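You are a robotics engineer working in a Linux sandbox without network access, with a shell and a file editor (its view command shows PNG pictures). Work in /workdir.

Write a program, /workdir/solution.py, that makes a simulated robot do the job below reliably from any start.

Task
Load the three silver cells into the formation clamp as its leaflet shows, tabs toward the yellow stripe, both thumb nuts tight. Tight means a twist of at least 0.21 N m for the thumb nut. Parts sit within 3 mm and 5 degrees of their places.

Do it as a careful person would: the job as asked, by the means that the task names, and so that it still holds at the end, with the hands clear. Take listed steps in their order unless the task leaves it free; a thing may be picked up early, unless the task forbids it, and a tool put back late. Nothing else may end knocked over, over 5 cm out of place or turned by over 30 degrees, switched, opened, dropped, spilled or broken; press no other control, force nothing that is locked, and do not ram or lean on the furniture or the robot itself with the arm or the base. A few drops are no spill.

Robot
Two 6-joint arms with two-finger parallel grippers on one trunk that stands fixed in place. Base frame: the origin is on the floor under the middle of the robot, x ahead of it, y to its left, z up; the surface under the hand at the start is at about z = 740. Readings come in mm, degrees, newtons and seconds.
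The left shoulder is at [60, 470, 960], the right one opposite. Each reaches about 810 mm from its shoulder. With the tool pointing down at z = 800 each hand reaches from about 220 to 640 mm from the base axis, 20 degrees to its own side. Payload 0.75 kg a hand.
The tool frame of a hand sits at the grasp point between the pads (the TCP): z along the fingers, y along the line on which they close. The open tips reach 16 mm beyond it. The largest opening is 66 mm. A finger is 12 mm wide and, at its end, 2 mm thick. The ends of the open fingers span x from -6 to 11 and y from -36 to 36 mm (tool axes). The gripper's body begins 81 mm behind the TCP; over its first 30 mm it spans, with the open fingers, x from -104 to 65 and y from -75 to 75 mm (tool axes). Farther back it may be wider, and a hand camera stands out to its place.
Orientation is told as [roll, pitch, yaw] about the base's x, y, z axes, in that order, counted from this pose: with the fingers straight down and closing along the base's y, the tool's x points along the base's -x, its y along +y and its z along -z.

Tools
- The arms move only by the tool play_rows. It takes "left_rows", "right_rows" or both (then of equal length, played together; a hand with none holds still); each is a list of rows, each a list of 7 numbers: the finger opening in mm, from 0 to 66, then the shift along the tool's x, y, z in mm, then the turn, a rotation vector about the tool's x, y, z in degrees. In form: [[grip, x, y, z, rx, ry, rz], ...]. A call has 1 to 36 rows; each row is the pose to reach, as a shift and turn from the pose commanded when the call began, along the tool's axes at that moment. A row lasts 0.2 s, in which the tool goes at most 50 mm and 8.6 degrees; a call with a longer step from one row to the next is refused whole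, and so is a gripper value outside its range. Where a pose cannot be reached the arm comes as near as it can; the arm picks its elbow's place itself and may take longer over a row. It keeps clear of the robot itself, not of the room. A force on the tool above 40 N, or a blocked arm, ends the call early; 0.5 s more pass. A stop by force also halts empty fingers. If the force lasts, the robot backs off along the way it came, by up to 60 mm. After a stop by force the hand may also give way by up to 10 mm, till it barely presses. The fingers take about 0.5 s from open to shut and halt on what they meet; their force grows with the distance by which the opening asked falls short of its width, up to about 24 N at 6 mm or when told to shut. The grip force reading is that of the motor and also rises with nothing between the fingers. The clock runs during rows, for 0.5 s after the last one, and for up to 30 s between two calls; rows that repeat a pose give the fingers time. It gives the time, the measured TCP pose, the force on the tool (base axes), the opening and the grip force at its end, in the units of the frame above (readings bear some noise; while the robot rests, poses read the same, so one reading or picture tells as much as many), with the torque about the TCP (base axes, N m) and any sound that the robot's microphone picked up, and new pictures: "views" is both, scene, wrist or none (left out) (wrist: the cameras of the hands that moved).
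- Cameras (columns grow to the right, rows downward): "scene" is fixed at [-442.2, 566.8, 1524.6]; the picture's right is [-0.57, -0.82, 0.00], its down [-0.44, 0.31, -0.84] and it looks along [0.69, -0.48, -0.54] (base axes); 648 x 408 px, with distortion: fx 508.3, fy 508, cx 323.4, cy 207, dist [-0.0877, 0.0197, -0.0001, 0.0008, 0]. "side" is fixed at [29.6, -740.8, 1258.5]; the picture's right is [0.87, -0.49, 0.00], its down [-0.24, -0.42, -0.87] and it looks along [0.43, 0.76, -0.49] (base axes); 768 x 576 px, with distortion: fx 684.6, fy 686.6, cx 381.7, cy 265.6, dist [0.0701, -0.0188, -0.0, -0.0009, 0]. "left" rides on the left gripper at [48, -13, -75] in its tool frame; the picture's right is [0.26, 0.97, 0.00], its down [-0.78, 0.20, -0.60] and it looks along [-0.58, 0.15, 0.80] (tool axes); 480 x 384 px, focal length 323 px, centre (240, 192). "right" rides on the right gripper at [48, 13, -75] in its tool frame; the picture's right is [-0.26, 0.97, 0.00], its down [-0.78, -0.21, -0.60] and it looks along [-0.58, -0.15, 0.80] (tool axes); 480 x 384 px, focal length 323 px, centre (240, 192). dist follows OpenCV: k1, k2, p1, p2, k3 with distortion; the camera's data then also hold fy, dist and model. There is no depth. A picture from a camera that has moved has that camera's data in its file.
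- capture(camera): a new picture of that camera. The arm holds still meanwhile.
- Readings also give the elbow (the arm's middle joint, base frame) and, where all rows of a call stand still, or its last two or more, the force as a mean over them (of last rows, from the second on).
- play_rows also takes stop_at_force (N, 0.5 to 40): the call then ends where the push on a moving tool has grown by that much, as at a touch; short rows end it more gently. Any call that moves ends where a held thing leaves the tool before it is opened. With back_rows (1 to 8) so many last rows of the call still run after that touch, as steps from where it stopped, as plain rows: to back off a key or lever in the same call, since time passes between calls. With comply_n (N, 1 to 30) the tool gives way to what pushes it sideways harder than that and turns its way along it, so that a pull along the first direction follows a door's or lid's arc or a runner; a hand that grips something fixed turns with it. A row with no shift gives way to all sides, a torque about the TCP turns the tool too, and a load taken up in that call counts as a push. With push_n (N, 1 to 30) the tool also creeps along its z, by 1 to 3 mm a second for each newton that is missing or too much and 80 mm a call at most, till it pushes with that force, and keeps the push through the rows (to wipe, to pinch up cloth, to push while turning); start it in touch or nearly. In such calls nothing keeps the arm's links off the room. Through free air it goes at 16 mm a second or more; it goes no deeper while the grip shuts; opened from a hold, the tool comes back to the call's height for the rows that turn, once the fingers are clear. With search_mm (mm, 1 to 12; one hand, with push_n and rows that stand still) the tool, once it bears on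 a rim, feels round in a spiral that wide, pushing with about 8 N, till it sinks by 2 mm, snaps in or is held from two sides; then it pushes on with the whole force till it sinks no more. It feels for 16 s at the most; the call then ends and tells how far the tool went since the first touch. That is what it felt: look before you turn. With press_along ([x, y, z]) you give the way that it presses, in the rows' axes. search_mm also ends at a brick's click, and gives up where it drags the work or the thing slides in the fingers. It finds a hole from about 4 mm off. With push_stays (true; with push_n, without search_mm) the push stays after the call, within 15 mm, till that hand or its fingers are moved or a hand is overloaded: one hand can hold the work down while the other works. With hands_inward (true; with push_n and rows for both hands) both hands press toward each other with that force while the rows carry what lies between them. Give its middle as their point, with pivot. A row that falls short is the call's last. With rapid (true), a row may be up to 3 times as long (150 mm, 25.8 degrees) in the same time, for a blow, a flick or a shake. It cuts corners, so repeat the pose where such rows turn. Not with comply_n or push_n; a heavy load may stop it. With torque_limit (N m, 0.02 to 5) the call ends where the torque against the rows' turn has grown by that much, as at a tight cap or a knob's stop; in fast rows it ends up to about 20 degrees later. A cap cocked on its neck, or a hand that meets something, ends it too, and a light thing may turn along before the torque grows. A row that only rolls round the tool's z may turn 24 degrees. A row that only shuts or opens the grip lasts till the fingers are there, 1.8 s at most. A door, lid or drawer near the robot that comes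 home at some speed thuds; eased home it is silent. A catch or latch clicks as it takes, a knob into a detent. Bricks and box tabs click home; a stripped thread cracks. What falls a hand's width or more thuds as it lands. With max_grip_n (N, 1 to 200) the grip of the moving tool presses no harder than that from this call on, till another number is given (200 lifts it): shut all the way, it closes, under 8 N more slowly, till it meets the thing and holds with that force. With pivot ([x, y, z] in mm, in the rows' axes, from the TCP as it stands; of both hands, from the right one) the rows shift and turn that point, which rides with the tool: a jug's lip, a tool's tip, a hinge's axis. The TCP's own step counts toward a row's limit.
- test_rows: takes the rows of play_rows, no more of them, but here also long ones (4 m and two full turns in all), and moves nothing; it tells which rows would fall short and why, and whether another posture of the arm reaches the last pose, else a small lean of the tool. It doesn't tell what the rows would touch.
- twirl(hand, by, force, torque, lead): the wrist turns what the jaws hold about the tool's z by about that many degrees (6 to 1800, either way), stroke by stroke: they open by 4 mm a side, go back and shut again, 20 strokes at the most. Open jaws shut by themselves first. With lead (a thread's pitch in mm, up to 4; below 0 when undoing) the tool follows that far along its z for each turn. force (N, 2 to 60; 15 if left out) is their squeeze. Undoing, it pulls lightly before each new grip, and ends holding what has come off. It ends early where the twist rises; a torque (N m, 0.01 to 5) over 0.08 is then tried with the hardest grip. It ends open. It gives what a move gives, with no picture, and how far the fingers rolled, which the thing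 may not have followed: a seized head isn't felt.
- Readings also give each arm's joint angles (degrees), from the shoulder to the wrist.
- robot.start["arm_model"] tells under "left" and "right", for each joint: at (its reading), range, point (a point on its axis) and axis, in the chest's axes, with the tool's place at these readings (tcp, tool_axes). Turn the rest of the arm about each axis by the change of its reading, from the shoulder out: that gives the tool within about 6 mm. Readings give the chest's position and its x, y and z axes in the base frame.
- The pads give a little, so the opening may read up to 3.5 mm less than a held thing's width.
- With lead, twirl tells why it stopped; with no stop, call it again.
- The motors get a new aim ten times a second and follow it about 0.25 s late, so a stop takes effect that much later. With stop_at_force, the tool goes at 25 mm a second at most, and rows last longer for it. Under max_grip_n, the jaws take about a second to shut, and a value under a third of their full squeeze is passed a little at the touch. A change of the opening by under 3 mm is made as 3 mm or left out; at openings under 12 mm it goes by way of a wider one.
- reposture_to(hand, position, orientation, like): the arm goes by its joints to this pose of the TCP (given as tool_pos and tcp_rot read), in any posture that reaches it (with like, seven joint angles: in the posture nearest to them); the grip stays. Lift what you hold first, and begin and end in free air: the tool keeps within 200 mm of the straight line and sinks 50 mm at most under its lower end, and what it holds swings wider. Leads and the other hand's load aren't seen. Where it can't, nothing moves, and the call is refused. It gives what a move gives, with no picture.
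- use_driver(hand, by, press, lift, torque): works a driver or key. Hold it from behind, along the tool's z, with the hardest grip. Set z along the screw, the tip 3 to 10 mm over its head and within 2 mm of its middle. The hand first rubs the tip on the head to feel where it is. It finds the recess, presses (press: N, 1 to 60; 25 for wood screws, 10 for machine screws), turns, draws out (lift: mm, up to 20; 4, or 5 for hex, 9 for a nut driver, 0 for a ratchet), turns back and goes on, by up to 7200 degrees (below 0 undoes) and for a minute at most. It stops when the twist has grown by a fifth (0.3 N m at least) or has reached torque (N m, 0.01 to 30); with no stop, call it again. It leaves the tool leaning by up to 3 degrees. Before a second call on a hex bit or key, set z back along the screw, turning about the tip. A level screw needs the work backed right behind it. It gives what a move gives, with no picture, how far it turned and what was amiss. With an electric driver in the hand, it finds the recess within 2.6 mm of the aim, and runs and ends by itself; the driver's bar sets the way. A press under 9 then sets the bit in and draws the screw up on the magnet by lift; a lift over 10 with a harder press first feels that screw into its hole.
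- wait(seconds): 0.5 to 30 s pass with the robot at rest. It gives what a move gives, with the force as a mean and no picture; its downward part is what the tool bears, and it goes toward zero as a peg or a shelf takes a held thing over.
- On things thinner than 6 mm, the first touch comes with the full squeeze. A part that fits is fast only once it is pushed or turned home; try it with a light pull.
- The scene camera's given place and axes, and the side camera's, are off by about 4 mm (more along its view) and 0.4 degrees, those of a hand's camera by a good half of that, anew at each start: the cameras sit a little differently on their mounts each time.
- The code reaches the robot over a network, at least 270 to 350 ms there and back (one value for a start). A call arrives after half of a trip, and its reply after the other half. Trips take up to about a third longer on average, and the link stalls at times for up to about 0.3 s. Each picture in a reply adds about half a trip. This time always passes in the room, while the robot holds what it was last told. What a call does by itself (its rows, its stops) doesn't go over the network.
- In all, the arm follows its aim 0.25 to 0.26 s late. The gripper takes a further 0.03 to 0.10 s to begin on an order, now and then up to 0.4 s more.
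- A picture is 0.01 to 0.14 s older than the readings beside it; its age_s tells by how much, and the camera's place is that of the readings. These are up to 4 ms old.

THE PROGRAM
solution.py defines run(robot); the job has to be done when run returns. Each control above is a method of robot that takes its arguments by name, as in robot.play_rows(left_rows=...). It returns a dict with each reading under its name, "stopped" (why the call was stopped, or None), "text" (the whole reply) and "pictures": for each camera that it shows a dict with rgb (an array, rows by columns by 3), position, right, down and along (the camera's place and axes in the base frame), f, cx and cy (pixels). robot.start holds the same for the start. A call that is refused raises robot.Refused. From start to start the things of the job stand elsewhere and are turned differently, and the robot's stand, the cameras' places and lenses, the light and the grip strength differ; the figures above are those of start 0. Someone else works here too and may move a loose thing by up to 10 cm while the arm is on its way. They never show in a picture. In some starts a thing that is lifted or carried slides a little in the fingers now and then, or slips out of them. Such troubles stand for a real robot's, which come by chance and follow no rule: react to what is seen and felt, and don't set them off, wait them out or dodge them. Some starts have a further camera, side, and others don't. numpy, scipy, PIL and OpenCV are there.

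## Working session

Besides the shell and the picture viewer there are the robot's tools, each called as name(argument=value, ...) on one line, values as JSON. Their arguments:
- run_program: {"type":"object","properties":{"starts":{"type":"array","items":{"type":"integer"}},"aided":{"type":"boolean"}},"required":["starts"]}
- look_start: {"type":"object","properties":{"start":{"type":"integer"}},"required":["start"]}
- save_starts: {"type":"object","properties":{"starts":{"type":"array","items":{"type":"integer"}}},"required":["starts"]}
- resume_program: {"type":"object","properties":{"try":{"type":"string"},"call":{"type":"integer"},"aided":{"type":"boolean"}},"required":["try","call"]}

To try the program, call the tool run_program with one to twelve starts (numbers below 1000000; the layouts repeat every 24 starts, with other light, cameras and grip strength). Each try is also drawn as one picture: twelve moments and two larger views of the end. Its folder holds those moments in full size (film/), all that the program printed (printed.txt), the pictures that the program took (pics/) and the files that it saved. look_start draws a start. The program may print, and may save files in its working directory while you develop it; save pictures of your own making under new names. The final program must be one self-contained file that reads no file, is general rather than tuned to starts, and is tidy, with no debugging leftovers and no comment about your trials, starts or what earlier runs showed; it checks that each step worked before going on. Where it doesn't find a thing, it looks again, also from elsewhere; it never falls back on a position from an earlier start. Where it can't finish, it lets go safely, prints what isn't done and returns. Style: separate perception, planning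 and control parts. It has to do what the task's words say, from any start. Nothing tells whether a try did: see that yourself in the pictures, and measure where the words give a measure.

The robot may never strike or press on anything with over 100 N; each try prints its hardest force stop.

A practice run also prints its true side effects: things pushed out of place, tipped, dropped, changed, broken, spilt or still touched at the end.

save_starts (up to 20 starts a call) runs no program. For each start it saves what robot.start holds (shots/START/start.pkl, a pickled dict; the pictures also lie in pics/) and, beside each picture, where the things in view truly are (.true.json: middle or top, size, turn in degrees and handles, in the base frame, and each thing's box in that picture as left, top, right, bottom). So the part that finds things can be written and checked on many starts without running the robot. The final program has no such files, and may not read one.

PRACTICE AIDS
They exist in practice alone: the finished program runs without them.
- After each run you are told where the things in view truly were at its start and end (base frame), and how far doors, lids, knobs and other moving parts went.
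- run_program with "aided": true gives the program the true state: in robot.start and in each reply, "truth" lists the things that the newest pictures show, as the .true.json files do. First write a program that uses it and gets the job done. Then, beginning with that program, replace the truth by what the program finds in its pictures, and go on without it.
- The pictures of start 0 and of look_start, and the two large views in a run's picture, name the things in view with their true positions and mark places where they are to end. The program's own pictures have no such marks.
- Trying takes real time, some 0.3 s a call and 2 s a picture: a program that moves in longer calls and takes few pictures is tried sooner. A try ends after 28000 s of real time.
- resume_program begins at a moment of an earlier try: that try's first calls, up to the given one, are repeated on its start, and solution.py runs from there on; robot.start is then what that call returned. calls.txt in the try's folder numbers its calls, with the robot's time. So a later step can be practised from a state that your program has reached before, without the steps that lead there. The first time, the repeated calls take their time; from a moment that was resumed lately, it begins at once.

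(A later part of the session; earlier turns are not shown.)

```bash
cd /workdir && cat src/a_geometry.py src/b_models.py src/c_vision.py
```

```text
from dataclasses import dataclass
from itertools import product

import cv2
import numpy as np
from scipy.spatial.transform import Rotation

# ======================================================================
# Geometry (millimetres; poses are 4 x 4 matrices)
# ======================================================================

X_AXIS, Y_AXIS, UP = np.eye(3)
FINGERS_DOWN = np.diag([-1.0, 1.0, -1.0])
TURNED_OVER = np.diag([-1.0, 1.0, -1.0, 1.0])


def pose(position=(0, 0, 0), axes=np.eye(3)):
    out = np.zeros(np.broadcast_shapes(np.shape(position)[:-1], np.shape(axes)[:-2]) + (4, 4))
    out[..., :3, :3], out[..., :3, 3], out[..., 3, 3] = axes, position, 1
    return out


def inverse(frame):
    return np.linalg.inv(frame)


def apply(frame, points):
    return np.asarray(points, float) @ frame[:3, :3].T + frame[:3, 3]


def unit(vector):
    vector = np.asarray(vector, float)
    return vector / (np.linalg.norm(vector, axis=-1, keepdims=True) + 1e-12)


def rotation(vector):
    """Rotation matrices of rotation vectors in radians."""
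    matrices = Rotation.from_rotvec(np.array(vector, float).reshape(-1, 3)).as_matrix()
    return matrices.reshape(np.shape(vector)[:-1] + (3, 3))


def rotation_vector(matrix):
    return Rotation.from_matrix(matrix).as_rotvec()


def turn(axis, degrees):
    return rotation(unit(axis) * np.radians(degrees)[..., None])


def orthonormal(matrix):
    left, _, right = np.linalg.svd(matrix)
    return left @ right


def swing(source, target):
    """Smallest rotation that takes one direction to another."""
    axis = np.cross(source, target)
    return rotation(unit(axis) * np.arctan2(np.linalg.norm(axis), np.dot(source, target)))


def angle_between(first, second):
    return np.degrees(np.arccos(np.clip(np.dot(unit(first), unit(second)), -1, 1)))


def flat_pose(x, y, z, yaw=0.0):
    return pose((x, y, z), turn(UP, yaw))


def yaw_of(frame):
    return np.degrees(np.arctan2(frame[1, 0] - frame[0, 1], frame[0, 0] + frame[1, 1]))


def tilt_of(frame):
    return angle_between(frame[:3, 2], UP)


def upside_down(frame):
    return tilt_of(frame) > 125


def raised(frame, height):
    return pose((0, 0, height)) @ frame


def nudged(frame, step):
    """The frame shifted by step[:3] and turned about its origin by step[3:], in outer axes."""
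    return pose(frame[:3, 3] + step[:3], rotation(step[3:]) @ frame[:3, :3])


def difference(frame, reference):
    """The step for which nudged(reference, step) is the frame."""
    return np.r_[frame[:3, 3] - reference[:3, 3],
                 rotation_vector(frame[:3, :3] @ reference[:3, :3].T)]


def gap(frame, reference):
    """Distance in mm and angle in degrees between two frames."""
    step = difference(frame, reference)
    return np.linalg.norm(step[:3]), np.degrees(np.linalg.norm(step[3:]))


def shortened(vector, length):
    return vector * min(1.0, length / (np.linalg.norm(vector) + 1e-9))


def information(shift, degrees):
    """Inverse covariance of a pose from its spreads along and about the three axes."""
    spread = np.r_[np.broadcast_to(shift, 3), np.radians(np.broadcast_to(degrees, 3))]
    return np.diag(1 / spread ** 2)


# ======================================================================
# Shapes of the kit. A part's frame is the one it has in the clamp: x away
# from the stripe, y along the posts' line, the origin under its middle.
# ======================================================================


def rectangle(x0, x1, y0, y1):
    return np.array([(x0, y0), (x1, y0), (x1, y1), (x0, y1)], float)


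def circle(x, y, radius, corners=32):
    angles = np.arange(corners) * 2 * np.pi / corners
    return np.c_[x + radius * np.cos(angles), y + radius * np.sin(angles)]


def rounded(corners, radius):
    """A right-angled outline with its corners rounded."""
    corners, out = np.array(corners, float), []
    for before, here, after in zip(np.roll(corners, 1, 0), corners, np.roll(corners, -1, 0)):
        back, ahead = unit(before - here), unit(after - here)
        out += [here + radius * (back * (1 - np.sin(a)) + ahead * (1 - np.cos(a)))
                for a in np.linspace(0, np.pi / 2, 4)]
    return np.array(out)


def along_outline(outline, spacing):
    """Evenly spaced points of a closed outline, with the normals to their right."""
    steps = np.roll(outline, -1, 0) - outline
    ends = np.cumsum(np.linalg.norm(steps, axis=1))
    count = max(12, int(ends[-1] / spacing))
    marks = (np.arange(count) + 0.5) * ends[-1] / count
    side = np.searchsorted(ends, marks)
    heading = unit(steps[side])
    points = np.roll(outline, -1, 0)[side] - heading * (ends[side] - marks)[:, None]
    return points, np.c_[heading[:, 1], -heading[:, 0]]


class Prism:
    """An anticlockwise outline, with holes, between two heights.

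    edges says what the camera can follow: "silhouette", "top" (the upper rim alone), "glossy" (the
    silhouette less the walls seen aslant, which act as mirrors), "flanks" (the two sides of a
    cylinder), "round" (silhouette and flanks) or "none".
    """
    LEAST_FACING = {"silhouette": 0, "round": 0, "glossy": 0.5, "top": 1}

    def __init__(self, outline, low, high, paint=None, edges="silhouette", holes=(), spacing=2.5):
        self.outline, self.holes = np.array(outline, float), list(holes)
        self.low, self.high, self.paint, self.edges = low, high, paint, edges
        rings = [along_outline(self.outline, spacing)]
        rings += [along_outline(hole[::-1], 1.5) for hole in self.holes]
        self.rim, self.normals = (np.vstack(column) for column in zip(*rings))
        self.corner = self.outline.min(0) - 2
        size = np.ptp(self.outline, axis=0) + 4
        self.grain = max(0.25, size.max() / 700)
        self.plan = np.zeros((size / self.grain).astype(int)[::-1] + 1, np.uint8)
        for ring, value in [(self.outline, 1)] + [(hole, 0) for hole in self.holes]:
            cells = np.round((ring - self.corner) / self.grain * 16).astype(np.int32)
            cv2.fillPoly(self.plan, [cells], value, shift=4)
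        self.depth = (cv2.distanceTransform(self.plan, cv2.DIST_L2, 5)
                      - cv2.distanceTransform(1 - self.plan, cv2.DIST_L2, 5)) * self.grain

    def depth_at(self, points):
        """How far inside the outline the points lie in plan; below zero outside it."""
        cells = (points[..., :2] - self.corner) / self.grain
        inside = np.clip(cells, 0, np.array(self.plan.shape[::-1]) - 1)
        index = np.round(inside).astype(int)
        return (self.depth[index[..., 1], index[..., 0]]
                - np.linalg.norm(cells - inside, axis=-1) * self.grain)

    def distance(self, points):
        """Distance of points from the solid; below zero inside it."""
        beside = -self.depth_at(points)
        beyond = np.maximum(self.low - points[..., 2], points[..., 2] - self.high)
        return (np.hypot(np.maximum(beside, 0), np.maximum(beyond, 0))
                + np.minimum(np.maximum(beside, beyond), 0))

    def hides(self, eye, points, margin):
        """Which points the solid, widened by the margin, hides from the eye."""
        rays = points - eye
        rays[np.abs(rays) < 1e-6] = 1e-6
        lower = np.r_[self.outline.min(0) - max(margin, 0), self.low + 0.2]
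        upper = np.r_[self.outline.max(0) + max(margin, 0), self.high - 0.2]
        first, second = (lower - eye) / rays, (upper - eye) / rays
        enter = np.maximum(np.minimum(first, second).max(1), 0)
        leave = np.minimum(np.maximum(first, second).min(1), 1)
        hit = enter < leave
        if hit.any():
            stations = enter[hit, None] + (leave - enter)[hit, None] * np.linspace(0, 1, 7)
            hit[hit] = (self.depth_at(eye + stations[..., None] * rays[hit, None]) > -margin).any(1)
        return hit

    def visible_edges(self, eye):
        """Points, tangents and outward directions of the edges that show from the eye."""
        pieces = [np.zeros((3, 0, 3))]
        if self.edges in self.LEAST_FACING:
            near, far = self.high, self.low
            if eye[2] < (self.low + self.high) / 2:
                near, far = far, near
            outward = np.insert(self.normals, 2, 0, 1)
            facing = (unit(eye - np.insert(self.rim, 2, near, 1)) * outward).sum(1) > self.LEAST_FACING[self.edges]
            pieces.append([np.c_[self.rim, np.where(facing, far, near)],
                           np.cross(UP, outward), outward])
        if self.edges in ("flanks", "round"):
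            middle = self.outline.mean(0)
            radius = np.linalg.norm(self.outline[0] - middle)
            toward = eye[:2] - middle
            spread = np.arccos(min(1.0, radius / (np.linalg.norm(toward) + 1e-9)))
            heights = np.arange(self.low + 1, self.high - 0.5, 2.0)
            for side in (-spread, spread) if spread > 0.6 else ():
                angle = np.arctan2(toward[1], toward[0]) + side
                outward = np.tile([np.cos(angle), np.sin(angle), 0], (len(heights), 1))
                pieces.append([np.c_[middle + radius * outward[:, :2], heights],
                               np.tile(UP, (len(heights), 1)), outward])
        return np.concatenate(pieces, axis=1)


# The kit's frame lies on top of the kit board, between the posts of the clamp as laid out.
BOARD_HEIGHT = 748.0
TABLE_LEVEL = -8.0
BASE_TOP = 15.0
STUB_FOOT = 90.0
POST_TOP = 104.0
THREAD_START = 99.0
PITCH = 1.25
POSTS_Y = (-70.0, 70.0)
WAIST_Y = -12.0
BAR_REACH = 86.0

BOARD = Prism(rectangle(-190, 150, -320, 320), TABLE_LEVEL, 0, "board", spacing=6)
BASE = Prism(rectangle(-62, 34, -95, 95), 0, BASE_TOP, "steel", "top")
STRIPE = Prism(rectangle(-61, -52, -90, 90), BASE_TOP, BASE_TOP + 0.01, "stripe", "top")
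POSTS = [Prism(circle(0, y, radius), low, high, None, "flanks")
         for y in POSTS_Y for radius, low, high in ((3.5, BASE_TOP, STUB_FOOT), (4, STUB_FOOT, POST_TOP - 1))]
RESTS = [Prism(rectangle(x - 20, x + 20, y - 3, y + 3), 0, 8, None, "none")
         for x in (-120, -12, 96) for y in (-213, -137)]

BORES = [circle(0, y, 4.5) for y in POSTS_Y]
TRAY_OUTLINE = rounded([
    (-16, -86), (16, -86), (16, -57), (26, -57), (26, -27), (16.5, -27), (16.5, 3), (26, 3),
    (26, 57), (16, 57), (16, 86), (-16, 86), (-16, 57), (-50, 57), (-50, 3), (-16.5, 3),
    (-16.5, -27), (-26, -27), (-26, -57), (-16, -57)], 3)
FENCES = [(-13, 13, -53, -50), (-37, 13, 50, 53), (-22, -19, -47, -31), (19, 22, -47, -31),
          (19, 22, 25, 46), (-39, -26, 7, 10), (-47, -44, 28, 35)]
CELL_OUTLINE = rounded([(-18, -49), (18, -49), (18, 49), (-43, 49), (-43, 11), (-18, 11)], 1.5)

SHAPES = {
    "board": [BOARD] + RESTS,
    "base": [BASE, STRIPE] + POSTS,
    "carrier": [Prism(TRAY_OUTLINE, 0, 8, "orange", holes=BORES)]
    + [Prism(rectangle(*fence), 8, 11, None, "none") for fence in FENCES],
    "cell": [Prism(CELL_OUTLINE, 1.8, 2.8, "steel", spacing=2)]
    + [Prism(rectangle(-56, -43, y - 3.5, y + 3.5), 1.7, 2.3, None, "none") for y in (20, 41.5)],
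    "plate": [Prism(TRAY_OUTLINE, 0, 8, "blue", "glossy", holes=BORES)],
    "spring": [Prism(circle(0, 0, 8.9), 1, 24, "yellow", spacing=1.2),
               Prism(circle(0, 0, 8.6), 1, 24, "yellow", "flanks")],
    "bar": [Prism(rectangle(-11.88, 11.88, -BAR_REACH, BAR_REACH), 0, 8, "black", holes=BORES)],
    "nut": [Prism(circle(0, 0, 15), 5, 14, "yellow", "round", spacing=1.2),
            Prism(circle(0, 0, 8), 0, 5, "yellow", "round", spacing=1.5)],
}
# A nut's knurl mirrors its surroundings, so close fits go by its matt top instead.
FACES = {"nut": Prism(circle(0, 0, 14.4, 64), 13, 14, None, "top", holes=[circle(0, 0, 4.4)], spacing=1.2)}


@dataclass(frozen=True)
class Grip:
    """Where a part can be pinched: across that width, along x at yaw 90 and along y at yaw 0."""
    point: tuple
    width: float
    yaw: float = 90
    cost: float = 0
    final: bool = True


@dataclass(frozen=True)
class Kind:
    """How many there are of a part, and how it is held: depth is from grip point to finger tips."""
    count: int
    height: float
    span: float
    grips: tuple
    depth: float = 3.5
    squeeze: float = 200
    round: bool = False

    @property
    def middle(self):
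        return self.height / 2 * UP


TRAY_GRIPS = (Grip((0, WAIST_Y, 4.5), 33), Grip((-37, 30, 4.5), 54, 0, cost=1.5),
              Grip((0, -72, 4.5), 32, cost=10, final=False), Grip((0, 72, 4.5), 32, cost=10, final=False))
KINDS = {
    "carrier": Kind(3, 8, 70, TRAY_GRIPS),
    "cell": Kind(3, 4, 45, (Grip((0, WAIST_Y, 2), 36), Grip((-31, 30, 2), 38, 0, 3, False)), squeeze=12),
    "plate": Kind(1, 8, 70, TRAY_GRIPS),
    "spring": Kind(2, 25, 0, (Grip((0, 0, 14), 17.5),), depth=5, round=True),
    "bar": Kind(1, 8, 70, (Grip((0, 0, 4.5), 24), Grip((0, -20, 4.5), 24, cost=2), Grip((0, 20, 4.5), 24, cost=2))),
    "nut": Kind(2, 14, 0, (Grip((0, 0, 9.5), 30),), depth=5, round=True),
}


def surface_points(solids, spacing):
    """Points spread over the solids' faces."""
    out = []
    for solid in solids:
        low, high = solid.outline.min(0), solid.outline.max(0)
        grid = np.mgrid[low[0]:high[0]:spacing, low[1]:high[1]:spacing].reshape(2, -1).T
        grid = grid[solid.depth_at(grid) > 0.5]
        rim = along_outline(solid.outline, spacing)[0]
        out += [np.insert(grid, 2, z, 1) for z in (solid.low, solid.high)]
        for z in np.linspace(solid.low, solid.high, 2 + int((solid.high - solid.low) / spacing)):
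            out.append(np.insert(rim, 2, z, 1))
    return np.vstack(out)


def thinned(points, count):
    return points[::max(1, len(points) // count)]


SKINS = {kind: surface_points(solids, 1.3) for kind, solids in SHAPES.items()}


@dataclass(eq=False)
class Thing:
    """A rigid thing, where it is believed to be, and how firmly (None: for certain)."""
    kind: str
    pose: np.ndarray
    firmness: np.ndarray = None
    placed: bool = False
    wound: float = 0.0
    twist: float = 0.0
    expected: int = 0
    matched: int = 0

    @property
    def solids(self):
        return SHAPES[self.kind]

    @property
    def agreement(self):
        return self.matched / max(self.expected, 1)


# The hand, in tool axes. Across a finger, y is counted outward from its pad.
FULL_OPENING = 66.0
PINCH = np.array([3.5, 0.0, 16.1])
FINGER_SECTIONS = np.array([  # z, x from, x to, y from, y to
    (-81, -20.0, 20.0, 4.0, 29.0), (-58, -27.4, 27.0, 7.1, 29.0), (-46, -23.2, 27.0, 6.0, 25.0),
    (-36, -19.7, 18.3, 5.0, 25.5), (-20, -14.1, 15.6, 3.4, 18.3), (16.1, -1.4, 8.4, 0.0, 2.3)])
FINGER_EDGES = np.array([[(-19.4, 4.9, -35), (-1.4, 0, 16.1)], [(-1.4, 0, 16.1), (8.4, 0, 16.1)],
                         [(8.4, 2.3, 16.1), (11.6, 9.3, 0)]])
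HAND_BOXES = np.array([  # lower and upper corners
    [(-22, -75, -110), (22, 75, -80)], [(20, -25, -97), (65, 25, -72)],
    [(-104, -24, -140), (-54, 24, -92)], [(-60, -24, -140), (0, 24, -110)],
    [(-30, -35, -230), (30, 35, -105)]], float)


def finger_corners(opening, side):
    """The four corners of each section of one finger."""
< truncated lines 372-416 >
...500)) - middle) @ tips.transpose(0, 2, 1)
        heights = (self.under(points + middle) - points[..., 2]).max(1)
        best = heights.argmin()
        return pose((*middle[:2], heights[best]), tips[best]) @ pose(-middle) @ frame


# ======================================================================
# Perception: pictures, edges and pose fits
# ======================================================================

EDGE_TRUST = {None: 0.5, "steel": 0.5}
MODEL_ERROR = 0.3


def ramp(values, zero, one):
    return np.clip((values - zero) / (one - zero), 0, 1)


def widened(mask, radius):
    disc = cv2.getStructuringElement(cv2.MORPH_ELLIPSE, (2 * radius + 1,) * 2)
    return cv2.dilate(mask.astype(np.uint8), disc) > 0


def sample(image, places):
    places = places.astype(np.float32)
    return cv2.remap(image.astype(np.float32, copy=False), places[..., 0], places[..., 1],
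                     cv2.INTER_LINEAR, borderMode=cv2.BORDER_REPLICATE)


class View:
    """One picture of a hand camera, with its colours told relative to the kit board's."""

    def __init__(self, picture, camera, board_colour, covered):
        self.rgb = picture["rgb"].astype(np.float32)
        self.focal = picture["f"]
        self.centre = np.array([picture["cx"], picture["cy"]]) - 0.5
        self.camera, self.covered = camera, covered
        logs = np.log(cv2.GaussianBlur(self.rgb, (0, 0), 0.7) + 6) - np.log(board_colour + 6)
        self.red, self.blue = logs[..., 0] - logs[..., 1], logs[..., 2] - logs[..., 1]
        self.light = logs.max(2)
        self.paints = {}

    def paint(self, name):
        """For each pixel, how well it agrees with a paint: 0 or less for no, 1 or more for yes."""
        if name not in self.paints:
            self.paints[name] = self.match_paint(name).astype(np.float32)
        return self.paints[name]

    def match_paint(self, name):
        red, blue, light = self.red, self.blue, self.light
        lit = ramp(light, -2.0, -1.5)
        if name == "orange":
            return ramp(red, 0.08, 0.36) * ramp(blue + 1.6 * red, -0.25, 0.0)
        if name == "blue":
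            return ramp(blue - red, 0.85, 1.15) * lit
        if name == "yellow":
            return ramp(blue, -0.15, -0.6) * ramp(blue + 1.6 * red, 0.0, -0.25)
        if name == "stripe":
            return ramp(blue, -0.08, -0.33) * ramp(blue + 1.6 * red, 0.05, -0.15)
        if name == "black":
            return np.clip(0.3 - light, 0, 2.5) / 0.9 * ramp(np.hypot(red, blue), 0.5, 0.3) - 0.7
        warmth = cv2.GaussianBlur(red - blue, (0, 0), 0.8)
        if name == "steel":
            return np.clip(0.05 - warmth, 0, 0.2) / 0.09 * ramp(warmth, -0.45, -0.3) * lit - 0.85
        return ramp(warmth, -0.55, -0.15) * ramp(warmth, 0.5, 0.25) * lit

    def project(self, points):
        local = apply(inverse(self.camera), points)
        return local[..., :2] / np.maximum(local[..., 2:], 1.0) * self.focal + self.centre

    def rays(self, pixels):
        slopes = (pixels - self.centre) / self.focal
        return np.concatenate([slopes, np.ones_like(slopes[..., :1])], -1) @ self.camera[:3, :3].T

    def on_plane(self, pixels, height):
        rays, eye = self.rays(pixels), self.camera[:3, 3]
        return eye + rays * (height - eye[2]) / np.minimum(rays[..., 2:], -0.05)

    def shows(self, pixels, border=3):
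        """Which pixels lie in the picture and clear of the fingers."""
        size = np.array(self.covered.shape[::-1])
        index = np.clip(np.round(pixels), 0, size - 1).astype(int)
        inside = ((pixels >= border) & (pixels <= size - 1 - border)).all(-1)
        return inside & ~self.covered[index[..., 1], index[..., 0]]

    def silhouette(self, things):
        """The pixels that the things take up, the kit board aside."""
        mask = np.zeros(self.covered.shape, np.uint8)
        for thing in things:
            for solid in thing.solids:
                if solid is BOARD:
                    continue
                low, high = (self.project(apply(thing.pose, np.insert(solid.outline, 2, z, 1)))
                             for z in (solid.low, solid.high))
                low, high = (np.clip(16 * ring, -1e5, 1e5).astype(np.int32) for ring in (low, high))
                sides = np.stack([low, high, np.roll(high, 1, 0), np.roll(low, 1, 0)], 1)
                for polygon in [low, high, *sides]:
                    cv2.fillPoly(mask, [polygon], 1, shift=4)
        return mask > 0


def hidden(points, eye, things, owner=None):
    """Which points the things hide from the eye; the owner is the thing they lie on."""
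    out = np.zeros(len(points), bool)
    for thing in things:
        into = inverse(thing.pose)
        local, local_eye = apply(into, points), apply(into, eye)
        for solid in thing.solids:
            out |= solid.hides(local_eye, local, -0.7 if thing is owner else 0.7)
    return out


def edge_offsets(view, pixels, normals, paint, reach):
    """Where, along each normal, the paint ends (px); NaN where it doesn't within reach."""
    steps = np.arange(-reach - 4, reach + 4.1, 0.5)
    across = np.c_[-normals[:, 1], normals[:, 0]]
    lines = pixels[:, None] + steps[:, None] * normals[:, None]
    strips = [lines + side * across[:, None] for side in (-1, 0, 1)]
    colours = np.mean([sample(view.rgb, strip) for strip in strips], 0)
    change = np.zeros(lines.shape[:2])
    change[:, 1:-1] = np.linalg.norm(colours[:, 2:] - colours[:, :-2], axis=2)
    if paint:
        match = np.mean([sample(view.paint(paint), strip) for strip in strips], 0)
        total = np.cumsum(match, 1)
        drop = (total[:, 7:-9] - total[:, 2:-14] - total[:, 13:-3] + total[:, 8:-8]) / 5
    else:
        drop = change[:, 8:-8] / 30
    clear = view.shows(lines, 0)
    clear = clear[:, 8:-8] & clear[:, 3:-13] & clear[:, 13:-3]
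    merit = np.minimum(drop, 1) * clear * np.exp(-0.5 * (steps[8:-8] / reach) ** 2)
    best, rows = merit.argmax(1), np.arange(len(pixels))
    found = (drop[rows, best] > 0.35) & clear[rows, best]
    near = np.arange(-3, 4)
    window = change[rows[:, None], best[:, None] + 8 + near]
    peak = best + 8 + near[(window * np.exp(-0.5 * (near / 3.0) ** 2)).argmax(1)]
    around = change[rows[:, None], peak[:, None] + np.arange(-2, 3)]
    weights = np.maximum(around - 0.5 * around.max(1, keepdims=True), 1e-6)
    offsets = steps[peak] + 0.5 * (weights @ np.arange(-2, 3)) / weights.sum(1)
    return np.where(found, offsets, np.nan)


def match_edges(view, thing, scenery, reach):
    """The thing's visible edge points, their normals in the picture and where each was found."""
    eye, rows = view.camera[:3, 3], []
    own_eye = apply(inverse(thing.pose), eye)
    close_fit = thing.kind in FACES and reach <= 5 and unit(own_eye)[2] > 0.35
    for solid in [FACES[thing.kind]] if close_fit else thing.solids:
        if solid.edges == "none":
            continue
        local, tangents, outward = solid.visible_edges(own_eye)
        points = apply(thing.pose, local)
        pixels = view.project(points)
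        keep = view.shows(pixels) & (apply(inverse(view.camera), points)[:, 2] > 20)
        if keep.any():
            keep[keep] = ~hidden(points[keep], eye, scenery, thing)
        alike = [other for other in scenery if other is not thing and other.solids[0].paint == solid.paint]
        if keep.any() and solid.paint in ("orange", "yellow"):
            keep[keep] = ~hidden(eye + 4 * (points[keep] - eye), eye, alike)
        if not keep.any():
            continue
        local, pixels = local[keep], pixels[keep]
        heading = view.project(apply(thing.pose, local + tangents[keep])) - pixels
        normals = unit(np.c_[heading[:, 1], -heading[:, 0]])
        away = view.project(apply(thing.pose, local + outward[keep])) - pixels
        normals *= np.sign((normals * away).sum(1))[:, None]
        offsets = edge_offsets(view, pixels, normals, solid.paint, reach)
        weight = np.clip(np.linalg.norm(heading, axis=1), 0.2, 1.0) * EDGE_TRUST.get(solid.paint, 1)
        targets = (normals * pixels).sum(1) + offsets
        thing.expected += len(local)
        rows.append(np.c_[local, normals, targets, weight][np.isfinite(offsets)])
    return np.vstack(rows) if rows else np.zeros((0, 7))


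def edge_equations(view, thing, matches):
    """Misfits in px, and their slopes against a nudge of the thing and of the camera."""
    points, normals = apply(thing.pose, matches[:, :3]), matches[:, 3:5]
    local = apply(inverse(view.camera), points)
    slopes = local[:, :2] / local[:, 2:]
    misfit = (normals * (slopes * view.focal + view.centre)).sum(1) - matches[:, 5]
    pull = np.c_[normals, -(normals * slopes).sum(1)] * view.focal / local[:, 2:]
    pull = pull @ view.camera[:3, :3].T
    by_thing = np.c_[pull, np.cross(points - thing.pose[:3, 3], pull)]
    by_camera = -np.c_[pull, np.cross(points - view.camera[:3, 3], pull)]
    return misfit, by_thing, by_camera


def fit_poses(views, things, scenery, camera_firmness=None, reaches=(8, 4, 2.5)):
    """Moves the things, as far as their firmness allows, onto the edges in the views.

    With a camera_firmness, the camera of the only view moves too. Returns the covariance of
    the camera's pose followed by those of the things.
    """
    def frames():
        return [views[0].camera] + [thing.pose for thing in things]

    priors = frames()
    firmness = [camera_firmness] + [thing.firmness for thing in things]
    for reach in reaches:
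        for thing in things:
            thing.expected = 0
        matches = [(view, n, match_edges(view, thing, scenery, reach))
                   for view in views for n, thing in enumerate(things, 1)]
        for tolerance in (reach, 0.6 * reach, 0.4 * reach):
            normal, gradient = np.zeros((6 * len(priors),) * 2), np.zeros(6 * len(priors))
            for n, (frame, firm) in enumerate(zip(frames(), firmness)):
                block = slice(6 * n, 6 * n + 6)
                normal[block, block] = information(1e-4, 1e-4) if firm is None else firm
                gradient[block] = normal[block, block] @ difference(frame, priors[n])
            for thing in things:
                thing.matched = 0
            for view, n, match in matches:
                misfit, by_thing, by_camera = edge_equations(view, things[n - 1], match)
                blur = np.hypot(1, MODEL_ERROR * np.linalg.norm(by_thing[:, :3], axis=1))
                weight = match[:, 6] / (blur * (1 + (misfit / (tolerance * blur)) ** 2)) ** 2
                slopes, index = np.c_[by_camera, by_thing], np.r_[0:6, 6 * n:6 * n + 6]
                normal[np.ix_(index, index)] += slopes.T @ (slopes * weight[:, None])
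                gradient[index] += slopes.T @ (misfit * weight)
                things[n - 1].matched += int((np.abs(misfit) < 1.25 * blur).sum())
            step = -np.linalg.solve(normal, gradient).reshape(-1, 6)
            if camera_firmness is not None:
                views[0].camera = nudged(views[0].camera, step[0])
            for thing, move in zip(things, step[1:]):
                if thing.firmness is not None:
                    thing.pose = nudged(thing.pose, move)
    covariance = np.linalg.inv(normal)
    return [covariance[n:n + 6, n:n + 6] for n in range(0, len(normal), 6)]


def fit_part(view, part, scenery, reaches):
    """Fits one part; a bar also from guesses along its length, till one of its ends is found."""
    start = part.pose
    for shift in (0, -7, 7, -14, 14, -21, 21) if part.kind == "bar" else ():
        trial = Thing("bar", start @ pose(shift * Y_AXIS), part.firmness)
        others = [trial if thing is part else thing for thing in scenery]
        fit_poses([view], [trial], others, reaches=reaches)
        at_end = np.abs(match_edges(view, trial, others, 2.5)[:, 1]) > BAR_REACH - 0.1
        if at_end.sum() > 5:
            part.pose = start @ pose(shift * Y_AXIS)
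            break
    fit_poses([view], [part], scenery, reaches=reaches)


def board_colour(picture):
    """The kit board's colour in a picture that shows much of it."""
    rgb = cv2.blur(picture["rgb"], (5, 5)).reshape(-1, 3).astype(float)
    logs = np.log(rgb + 6)
    tint = np.c_[logs[:, 0] - logs[:, 1], logs[:, 2] - logs[:, 1]]
    chosen = (np.abs(tint - (0.05, -0.1)).max(1) < 0.2) & (rgb[:, 1] > 70)
    for radius in (0.08, 0.05, 0.03, 0.03):
        if not chosen.any():
            return None
        middle = np.median(tint[chosen], 0)
        chosen = (np.linalg.norm(tint - middle, axis=1) < radius) & (rgb[:, 1] > 70)
    return np.median(rgb[chosen], 0) if chosen.mean() > 0.02 else None


def finger_cover(picture, mount, opening, margin=4):
    """The pixels that the fingers take up."""
    cover = np.zeros(picture["rgb"].shape[:2], np.uint8)
    for side in (-1, 1):
        local = apply(inverse(mount), finger_corners(opening, side)[1:])
        pixels = local[..., :2] / np.maximum(local[..., 2:], 2) * picture["f"]
        pixels += (picture["cx"], picture["cy"])
        for pair in zip(pixels, pixels[1:]):
            cv2.fillConvexPoly(cover, cv2.convexHull(np.vstack(pair).astype(np.int32)), 1)
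    return widened(cover, margin)


def mount_from_fingers(shots, mount, colour):
    """The camera's place on the hand, from the fingers' outlines in (picture, opening) pairs."""
    views = [View(picture, mount, colour, np.zeros(picture["rgb"].shape[:2], bool))
             for picture, _ in shots]
    shift = np.zeros(3)
    for reach in (20, 14, 8, 4, 2.5):
        slopes, misfits = [], []
        for view, (_, opening), side in ((v, s, side) for v, s in zip(views, shots) for side in (-1, 1)):
            view.camera = pose(shift) @ mount
            inside = view.project(np.array([0, side * (opening / 2 + 4), -5]))
            for start, end in (FINGER_EDGES + (0, opening / 2, 0)) * (1, side, 1):
                points = start + np.linspace(0.12, 0.88, 14)[:, None] * (end - start)
                pixels = view.project(points)
                normal = unit((pixels[-1] - pixels[0])[::-1] * (1, -1))
                normals = np.tile(normal * np.sign(normal @ (pixels[0] - inside)), (14, 1))
                offsets = edge_offsets(view, pixels, normals, "black", reach)
                rows = np.c_[points, normals, (normals * pixels).sum(1) + offsets]
                misfit, _, by_camera = edge_equations(view, Thing("", np.eye(4)),
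                                                      rows[np.isfinite(offsets)])
                slopes.append(by_camera[:, :3])
                misfits.append(misfit)
        slopes, misfits, step = np.vstack(slopes), np.hstack(misfits), np.zeros(3)
        for tolerance in (reach, 0.5 * reach, 0.3 * reach):
            weighted = slopes.T / (1 + ((misfits + slopes @ step) / tolerance) ** 2) ** 2
            step = -np.linalg.solve(weighted @ slopes + np.eye(3), weighted @ misfits + shift)
        shift += step
    return pose(shift) @ mount
```

```bash
cd /workdir && sed -n 258,310p src/b_models.py; cat src/c_xsearch.py src/d_calibration.py src/e_scene.py
```

```text
def finger_corners(opening, side):
    """The four corners of each section of one finger."""
    return np.array([[(x, side * (opening / 2 + y), z) for x in (x0, x1) for y in (y0, y1)]
                     for z, x0, x1, y0, y1 in FINGER_SECTIONS])


class Relief:
    """The height of the work area, cell by cell."""
    GRAIN = 2.0
    CORNER = np.array([-360.0, -700.0])
    SIZE = np.array([400, 700])

    def __init__(self, things, ground=TABLE_LEVEL):
        self.heights = np.zeros(self.SIZE, np.float32) + ground
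        for thing in things:
            points = apply(thing.pose, SKINS[thing.kind])
            np.maximum.at(self.heights, self.cells(points), points[:, 2])
        self.spread = {0: self.heights}

    @classmethod
    def grid(cls, height):
        """The middles of all cells, at one height."""
        cells = np.indices(cls.SIZE).transpose(1, 2, 0)
        return np.insert(cls.CORNER + (cells + 0.5) * cls.GRAIN, 2, height, 2)

    def cells(self, points):
        cells = np.clip(((points[..., :2] - self.CORNER) / self.GRAIN).astype(int), 0, self.SIZE - 1)
        return cells[..., 0], cells[..., 1]

    def under(self, points, radius=0):
        """The greatest height within that radius of each point."""
        if radius not in self.spread:
            width = 2 * round(radius / self.GRAIN) + 1
            disc = cv2.getStructuringElement(cv2.MORPH_ELLIPSE, (width, width))
            self.spread[radius] = cv2.dilate(self.heights, disc)
        return self.spread[radius][self.cells(points)]

    def laid(self, kind, frame):
        """The pose in which a part, let down from that pose without turning, bears on something."""
        points = apply(frame, SKINS[kind])
        return raised(frame, np.percentile(self.under(points) - points[:, 2], 97))

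    def settled(self, kind, frame):
        """The pose in which a part, let down from that pose and free to tip, lies lowest."""
        middle = apply(frame, KINDS[kind].middle)
        tips = rotation(np.radians(np.mgrid[-48:49:4, -48:49:4, 0:1].reshape(3, -1).T))
        points = (apply(frame, thinned(SKINS[kind], 1500)) - middle) @ tips.transpose(0, 2, 1)
        heights = (self.under(points + middle) - points[..., 2]).max(1)
        best = heights.argmin()
        return pose((*middle[:2], heights[best]), tips[best]) @ pose(-middle) @ frame


# ======================================================================
# Perception: finding things whose place is not known
# ======================================================================

FLAT = information((12, 12, 0.15), (0.1, 0.1, 20))
ROUGH = information((12, 12, 4), (0.01, 0.01, 20))
ASKEW = information((12, 12, 1.5), (6, 6, 20))
SEARCH_GRID = Relief.grid(0)[50:290, 110:590]
CLAMP_GRID = Relief.grid(0)[110:250, 260:440]


def plan_evidence(views, paint, grid, known):
    """Seen from above, for or against a paint at each grid point: from -1 to 1, 0 if unseen."""
    total, weights = 0, 1e-12
    for view in views:
        pixels = view.project(grid)
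        weight = view.shows(pixels) * (sample(view.silhouette(known), pixels) < 0.5)
        weight = weight / np.sum((grid - view.camera[:3, 3]) ** 2, -1)
        total = total + weight * (2 * np.clip(sample(view.paint(paint), pixels), 0, 1) - 1)
        weights = weights + weight
    return (total / weights).astype(np.float32)


def stencil(solid, frame, grain):
    """A filter that answers 1 to a solid's outline filled with its paint and ringed by others."""
    reach = int((np.linalg.norm(solid.outline, axis=1).max() + 10) / grain)
    offsets = (np.indices((2 * reach + 1,) * 2).transpose(1, 2, 0) - reach) * grain
    depth = solid.depth_at(offsets @ frame[:2, :2])
    inside, ring = depth > 0, (depth < -2) & (depth > -10)
    return ((inside / inside.sum() - ring / ring.sum()) / 2).astype(np.float32)


def best_outline(views, solids, grid, known, yaws=range(0, 360, 5), attitude=np.eye(4)):
    """The score and flat pose of the best match of some solids' outlines on a grid."""
    grain = grid[1, 0, 0] - grid[0, 0, 0]
    evidence = [plan_evidence(views, solid.paint, grid + solid.high * UP, known) for solid in solids]
    best = (-np.inf, None)
    for yaw in yaws:
        frame = flat_pose(0, 0, 0, yaw) @ attitude
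        score = np.mean([cv2.filter2D(plan, -1, stencil(solid, frame, grain), borderType=cv2.BORDER_CONSTANT)
                         for plan, solid in zip(evidence, solids)], 0)
        if score.max() > best[0]:
            best = score.max(), pose(grid[np.unravel_index(score.argmax(), score.shape)]) @ frame
    return best


def overlap(views, thing, known):
    """How well a part's silhouettes and the patches of its paint there cover each other."""
    common = either = 0
    for view in views:
        shape = view.silhouette([thing])
        clear = widened(shape, 4) & ~view.covered & ~view.silhouette(known)
        painted = widened(view.paint(thing.solids[0].paint) > 0.5, 2)
        painted = ~widened(~painted, 2)
        common += (shape & painted & clear).sum()
        either += ((shape | painted) & clear).sum()
    return common / (either + 30)


def best_fit(views, guesses, known, relief):
    """Of (kind, level pose) guesses, the part that fits the views best, with its score.

    A part is taken to lie level and the right way up unless something else fits clearly better.
    """
    fitted = []
    for kind, frame in guesses:
        thing = Thing(kind, relief.laid(kind, frame), ROUGH)
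        fit_poses(views, [thing], known + [thing], reaches=(12, 6))
        level = thing.pose
        odd = 0.04 * (tilt_of(level) > 45 and kind != "spring")
        options = [(relief.laid(kind, level), FLAT, odd)]
        tipped = relief.settled(kind, level)
        if gap(tipped, level)[1] > 3:
            options.append((tipped, ASKEW, odd + 0.03))
        for start, firmness, handicap in options:
            thing = Thing(kind, start, firmness)
            thing.firmness = np.linalg.inv(fit_poses(views, [thing], known + [thing], reaches=(6, 4, 2.5))[1])
            score = (overlap(views, thing, known) + thing.agreement) / 2 - handicap
            fitted.append((score if thing.agreement > 0.4 else 0, thing))
    return max(fitted, key=lambda pair: pair[0])


def find_flat_part(views, kind, known, relief):
    """A carrier, cell, plate or bar that is not among the known things, or None."""
    attitudes = [np.eye(4)] if kind == "bar" else [np.eye(4), TURNED_OVER]
    for grid in (SEARCH_GRID, CLAMP_GRID + 30 * UP, CLAMP_GRID + 60 * UP):
        matches = [best_outline(views, SHAPES[kind][:1], grid, known, attitude=attitude) for attitude in attitudes]
        guesses = [(kind, frame) for score, frame in matches if score > 0.3]
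        score, thing = best_fit(views, guesses, known, relief) if guesses else (0, None)
        if score > 0.5:
            return thing
    return None


def yellow_spots(views, known):
    """Where yellow patches of the size of a spring or nut lie, the most often seen first."""
    spots = []
    for view in views:
        mask = (view.paint("yellow") > 0.5) & ~view.covered & ~widened(view.silhouette(known), 2)
        _, _, stats, middles = cv2.connectedComponentsWithStats(widened(mask, 1).astype(np.uint8))
        points = view.on_plane(middles, 5)
        areas = stats[:, 4] * np.sum((points - view.camera[:3, 3]) ** 2, 1) / view.focal ** 2
        spots += list(points[(areas > 180) & (areas < 1400) & (BOARD.depth_at(points) > -110)
                             & (points[:, 0] < 205)])
    spots, middles = np.reshape(spots, (-1, 3)), []
    while len(spots):
        near = np.linalg.norm(spots[:, None] - spots, axis=2) < 18
        group = near[near.sum(1).argmax()]
        middles.append(spots[group].mean(0))
        spots = spots[~group]
    return middles


def find_round_part(views, spot, kinds, known, relief):
    """The spring or nut, standing or not, that lies at a spot, with its score."""
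    attitudes = {"spring": [(0, 0)] + [(yaw, 90) for yaw in range(0, 180, 45)],
                 "nut": [(0, 0), (0, 180)] + [(yaw, 90) for yaw in range(0, 360, 60)]}
    guesses = [(kind, flat_pose(*spot, yaw) @ pose(axes=turn(X_AXIS, tilt)) @ pose(-KINDS[kind].middle))
               for kind in kinds for yaw, tilt in attitudes[kind]]
    return best_fit([view for view in views if view.shows(view.project(spot))], guesses, known, relief)


def sight_lines(view, known):
    """For each pixel, 1 if it shows the bare table, the kit board or something known; else 0."""
    pixels = np.indices(view.covered.shape)[::-1].transpose(1, 2, 0)
    ground = view.on_plane(pixels, TABLE_LEVEL)
    depth, tint = BOARD.depth_at(ground), np.dstack([view.red, view.blue])
    clear = (depth > -12) & (np.linalg.norm(tint, axis=2) < 0.2) | widened(view.silhouette(known), 3)
    rim = ~view.covered & (depth < -6) & (depth > -30)
    if rim.sum() > 500:
        clear |= np.linalg.norm(tint - np.median(tint[rim], 0), axis=2) < 0.2
    return ~widened(~clear, 1)


class Clutter:
    """What lies beside the kit and is no part of it: the space that no view has seen through."""
    LEVELS = np.r_[0, 30:100:10]

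    def __init__(self):
        self.looks = np.zeros((len(self.LEVELS), *Relief.SIZE), np.int16)
        self.free = self.looks > 0

    def carve(self, view, known):
        clear = sight_lines(view, known)
        for looks, free, level in zip(self.looks, self.free, self.LEVELS):
            pixels = view.project(Relief.grid(TABLE_LEVEL + level))
            seen = view.shows(pixels)
            looks += seen
            free |= seen & (sample(clear, pixels) > 0.5)

    def heights(self):
        """Heights to allow for where the bare table does not show, and for what overhangs from there."""
        grid = Relief.grid(TABLE_LEVEL)
        bare = (BOARD.depth_at(grid) > -6) | (grid[..., 0] < BOARD.outline[:, 0].min()) | self.free[0]
        foreign = widened(~widened(bare, 6), 6)
        inward = cv2.distanceTransform(foreign.astype(np.uint8), cv2.DIST_L2, 5) * Relief.GRAIN
        beyond = grid[..., 0] - BOARD.outline[:, 0].max()
        heights = np.minimum(1.5 * inward, np.where(beyond > 50, 270, 100))
        around = widened(foreign & (beyond < 0), 25)
        for looks, free, level in zip(self.looks[1:], self.free[1:], self.LEVELS[1:]):
            hull = around & (looks >= 2) & ~free
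            heights = np.maximum(heights, (level + 8) * widened(~widened(~hull, 4), 6))
        return TABLE_LEVEL + heights


# ======================================================================
# Perception: where a hand truly is
# ======================================================================


def tool_reading(reply, side):
    spin = Rotation.from_euler("xyz", reply[side + "_tcp_rot"], degrees=True).as_matrix()
    return pose(reply[side + "_tool_pos"], spin @ FINGERS_DOWN)


def camera_reading(picture):
    axes = np.array([picture["right"], picture["down"], picture["along"]], float).T
    return pose(picture["position"], orthonormal(axes))


class Calibration:
    """Kalman filter that takes an arm's readings to the tool's true pose in the kit's frame.

    The state holds six joint offsets, then nudges of the arm's stand, of the hand on the
    wrist, and a remainder that fades as the hand travels.
    """
    REMAINDER = np.r_[[0.6] * 3, np.radians([0.12] * 3)]
    FADING_LENGTH = 120.0

    def __init__(self, kinematics, mount):
        self.kinematics, self.mount = kinematics, mount
        self.restart(np.eye(4))

    def restart(self, stand):
        """Begins anew from a rough pose of the robot's base in the kit's frame."""
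        self.stand, self.state, self.last = stand, np.zeros(24), None
        self.covariance = np.diag(np.r_[
            np.radians([0.7, 0.7, 0.9, 2.5, 2, 3]), [35, 35, 7], np.radians([0.7, 0.7, 4]),
            [1] * 3, np.radians([0.7] * 3), self.REMAINDER] ** 2)

    def travel(self, reading):
        """Lets the remainder fade over the way since the last reading."""
        if self.last is not None:
            shift, degrees = gap(reading, self.last)
            keep = np.r_[np.ones(18), np.full(6, np.exp(-(shift + 2 * degrees) / self.FADING_LENGTH))]
            self.state *= keep
            self.covariance *= np.outer(keep, keep)
            self.covariance[18:, 18:] += np.diag((1 - keep[18:] ** 2) * self.REMAINDER ** 2)
        self.last = reading

    def base(self, state=None):
        """The robot's base, as this arm has it, in the kit's frame."""
        shoulder = self.kinematics.shoulder
        nudge = (self.state if state is None else state)[6:12]
        return self.stand @ nudged(pose(shoulder), nudge) @ pose(-shoulder)

    def true_tool(self, reading, state=None):
        offsets, _, hand, remainder = (self.state if state is None else state).reshape(4, 6)
        arm = self.kinematics
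        joints = arm.joints(reading)
        tool = arm.tool(joints + np.degrees(offsets)) @ inverse(arm.tool(joints)) @ reading
        return nudged(self.base(state) @ tool @ nudged(np.eye(4), hand), remainder)

    def joints_for(self, tools):
        """The joint readings at which the tool is truly at those poses."""
        offsets, _, hand, _ = self.state.reshape(4, 6)
        bare = inverse(self.base()) @ tools @ inverse(nudged(np.eye(4), hand))
        return self.kinematics.joints(bare) - np.degrees(offsets)

    def predict_camera(self, reading):
        """The camera's pose, that pose's covariance, and its slopes against the state."""
        camera = self.true_tool(reading) @ self.mount
        slopes = np.array([difference(self.true_tool(reading, self.state + step) @ self.mount, camera)
                           for step in 1e-5 * np.eye(24)]).T / 1e-5
        spread = slopes @ self.covariance @ slopes.T + np.linalg.inv(information(0.2, 0.04))
        return camera, spread, slopes

    def correct(self, prediction, camera, covariance):
        """Takes in the camera pose that a picture gave when fitted from that prediction."""
        expected, spread, slopes = prediction
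        gain = self.covariance @ slopes.T @ np.linalg.inv(spread)
        self.state += gain @ difference(camera, expected)
        self.covariance -= gain @ (spread - covariance) @ gain.T
        self.covariance = (self.covariance + self.covariance.T) / 2


# ======================================================================
# Perception: what is where
# ======================================================================


class Scene:
    """The kit board, the clamp's base and the parts found so far, in the kit's frame."""
    UNREST = np.linalg.inv(information((0.3, 0.3, 0.05), (0.03, 0.03, 0.2)))
    IN_HAND = information((3, 0.8, 2.5), (1.5, 6, 1.5))
    ON_BOARD = information((6, 6, 0.1), (0.05, 0.05, 2))

    def __init__(self):
        self.board = Thing("board", np.eye(4))
        self.base = Thing("base", np.eye(4), self.ON_BOARD)
        self.parts, self.last_seen, self.colours = [], [], {}
        self.clutter, self.ground = Clutter(), Relief([self.board]).heights

    @property
    def things(self):
        return [self.board, self.base] + self.parts

    def relief(self, *without):
        return Relief([thing for thing in self.things[1:] if thing not in without], self.ground)

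    def missing(self, kind):
        return KINDS[kind].count - sum(part.kind == kind for part in self.parts)

    def loose(self, kind):
        return [part for part in self.parts if part.kind == kind and not part.placed]

    @property
    def incomplete(self):
        return any(self.missing(kind) for kind in KINDS)

    @property
    def mounted(self):
        return [self.base] + [part for part in self.parts if part.placed]

    @property
    def clamp_lost(self):
        """Whether the last picture should have shown the clamp, and did not."""
        expected, matched = np.sum([(thing.expected, thing.matched) for thing in self.mounted], 0)
        return expected > 60 and matched < 0.15 * expected

    def forget(self, parts):
        self.parts = [part for part in self.parts if part not in parts]
        self.last_seen += [part.pose[:3, 3] * (1, 1, 0) for part in parts]

    def map_ground(self, views, keep_out):
        """Takes in what the views show of the clutter; keep_out holds further heights to stay above."""
        for view in views:
            self.clutter.carve(view, self.things)
        self.ground = np.max([Relief([self.board]).heights, self.clutter.heights(), keep_out], 0)

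    def view(self, arm, picture, camera):
        cover = finger_cover(picture, arm.calibration.mount, arm.opening)
        return View(picture, camera, self.colours[arm.side], cover)

    def find_kit(self, arm, picture, colour):
        """Starts an arm's calibration from a picture of the kit; tells if it showed the kit."""
        self.colours[arm.side], calibration = colour, arm.calibration
        view = self.view(arm, picture, arm.reading @ calibration.mount)
        grid = np.insert(np.mgrid[100:900:3, -600:600:3].transpose(1, 2, 0), 2, BOARD_HEIGHT, 2)
        score, frame = best_outline([view], [BASE, STRIPE], grid.astype(float), [])
        calibration.restart(self.base.pose @ inverse(frame))
        prediction = calibration.predict_camera(arm.reading)
        view.camera, base = prediction[0], Thing("base", self.base.pose)
        covariances = fit_poses([view], [base], [base], np.linalg.inv(prediction[1]), (18, 12, 6, 3))
        if score < 0.25 or base.agreement < 0.6 or base.matched < 150:
            return False
        calibration.correct(prediction, view.camera, 4 * covariances[0])
        self.observe(arm, picture)
        return True

    def find_clamp(self, views):
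        """Finds the clamp's base anew by its stripe, and moves what is on it along."""
        loose = [part for part in self.parts if not part.placed]
        yaws = yaw_of(self.base.pose) + np.arange(-45, 46, 3)
        fits = []
        for guess in (self.base.pose, best_outline(views, [STRIPE], SEARCH_GRID, loose, yaws)[1]):
            base, *load = (Thing(thing.kind, guess @ inverse(self.base.pose) @ thing.pose) for thing in self.mounted)
            base.firmness = self.ON_BOARD
            covariance = fit_poses(views, [base], [base] + load + loose, reaches=(12, 6, 3))[1]
            fits.append((base.agreement, base.pose @ inverse(self.base.pose), covariance))
        _, shift, covariance = max(fits, key=lambda fit: fit[0])
        for thing in self.mounted:
            thing.pose = shift @ thing.pose
        self.base.firmness = np.linalg.inv(covariance + 9 * self.UNREST)

    def follow_held(self, arm, view):
        """Finds how the part in the hand lies in it, and masks it out of the view.

        The black rests on the kit board would pass for edges of a black part.
        """
        part, tool = arm.held, view.camera @ inverse(arm.calibration.mount)
        part.pose = tool @ arm.hold
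        lever = np.eye(6)
        lever[:3, 3:] = np.cross(apply(tool, PINCH) - part.pose[:3, 3], np.eye(3))
        lever = np.kron(np.eye(2), tool[:3, :3].T) @ lever
        part.firmness = lever.T @ self.IN_HAND @ lever
        if part.solids[0].paint == "black":
            view.covered = view.covered | widened(view.silhouette([self.board]), 5)
        fit_part(view, part, self.things, (14, 7, 4, 2.5))
        arm.hold = inverse(tool) @ part.pose
        view.covered = view.covered | widened(view.silhouette([part]), 3)

    def observe(self, arm, picture):
        """Brings the camera, the arm's calibration and the parts in view into agreement."""
        prediction = arm.calibration.predict_camera(arm.reading)
        camera, spread, _ = prediction
        view = self.view(arm, picture, camera)
        if arm.held is not None:
            self.follow_held(arm, view)
        doubt = np.degrees(np.sqrt(np.trace(spread[3:, 3:])))
        reaches = (26, 18, 12, 6, 3) if doubt > 0.8 else (10, 5, 2.5)
        resting = [thing for thing in self.things[1:] if thing is not arm.held]
        before = [part.pose for part in resting]
        trusted = resting
        for last in (False, True):
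            covariances = fit_poses([view], [self.board] + trusted, [self.board] + resting,
                                    np.linalg.inv(spread), reaches)
            agreeing = [part for part in trusted if part.agreement > 0.4 or part.matched < 4]
            if last or len(agreeing) == len(trusted):
                break
            trusted, view.camera = agreeing, camera
            for part, frame in zip(resting, before):
                part.pose = frame
        for part, covariance in zip(trusted, covariances[2:]):
            if part.matched >= 8:
                part.firmness = np.linalg.inv(covariance + self.UNREST)
        for part in resting:
            if part.placed and (part not in trusted or part.matched < 30):
                part.pose = self.base.pose @ inverse(before[0]) @ part.pose
        arm.calibration.correct(prediction, view.camera, covariances[0])
        arm.read(arm.reply)
        return view

    def discover(self, views):
        """Looks in the views for the parts that are not known yet."""
        for kind in KINDS:
            while self.missing(kind) and not KINDS[kind].round:
                part = find_flat_part(views, kind, self.things, Relief(self.things))
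                if part is None:
                    break
                self.parts.append(part)
        kinds = [kind for kind in KINDS if KINDS[kind].round and self.missing(kind)]
        spots = yellow_spots(views, self.things)[:8] if kinds else []
        found = [find_round_part(views, spot, kinds, self.things, Relief(self.things)) for spot in spots]
        for score, part in sorted(found, key=lambda pair: -pair[0]):
            apart = all(gap(part.pose, other.pose)[0] > 17 for other in self.parts)
            if score > 0.5 and apart and self.missing(part.kind):
                self.parts.append(part)
```

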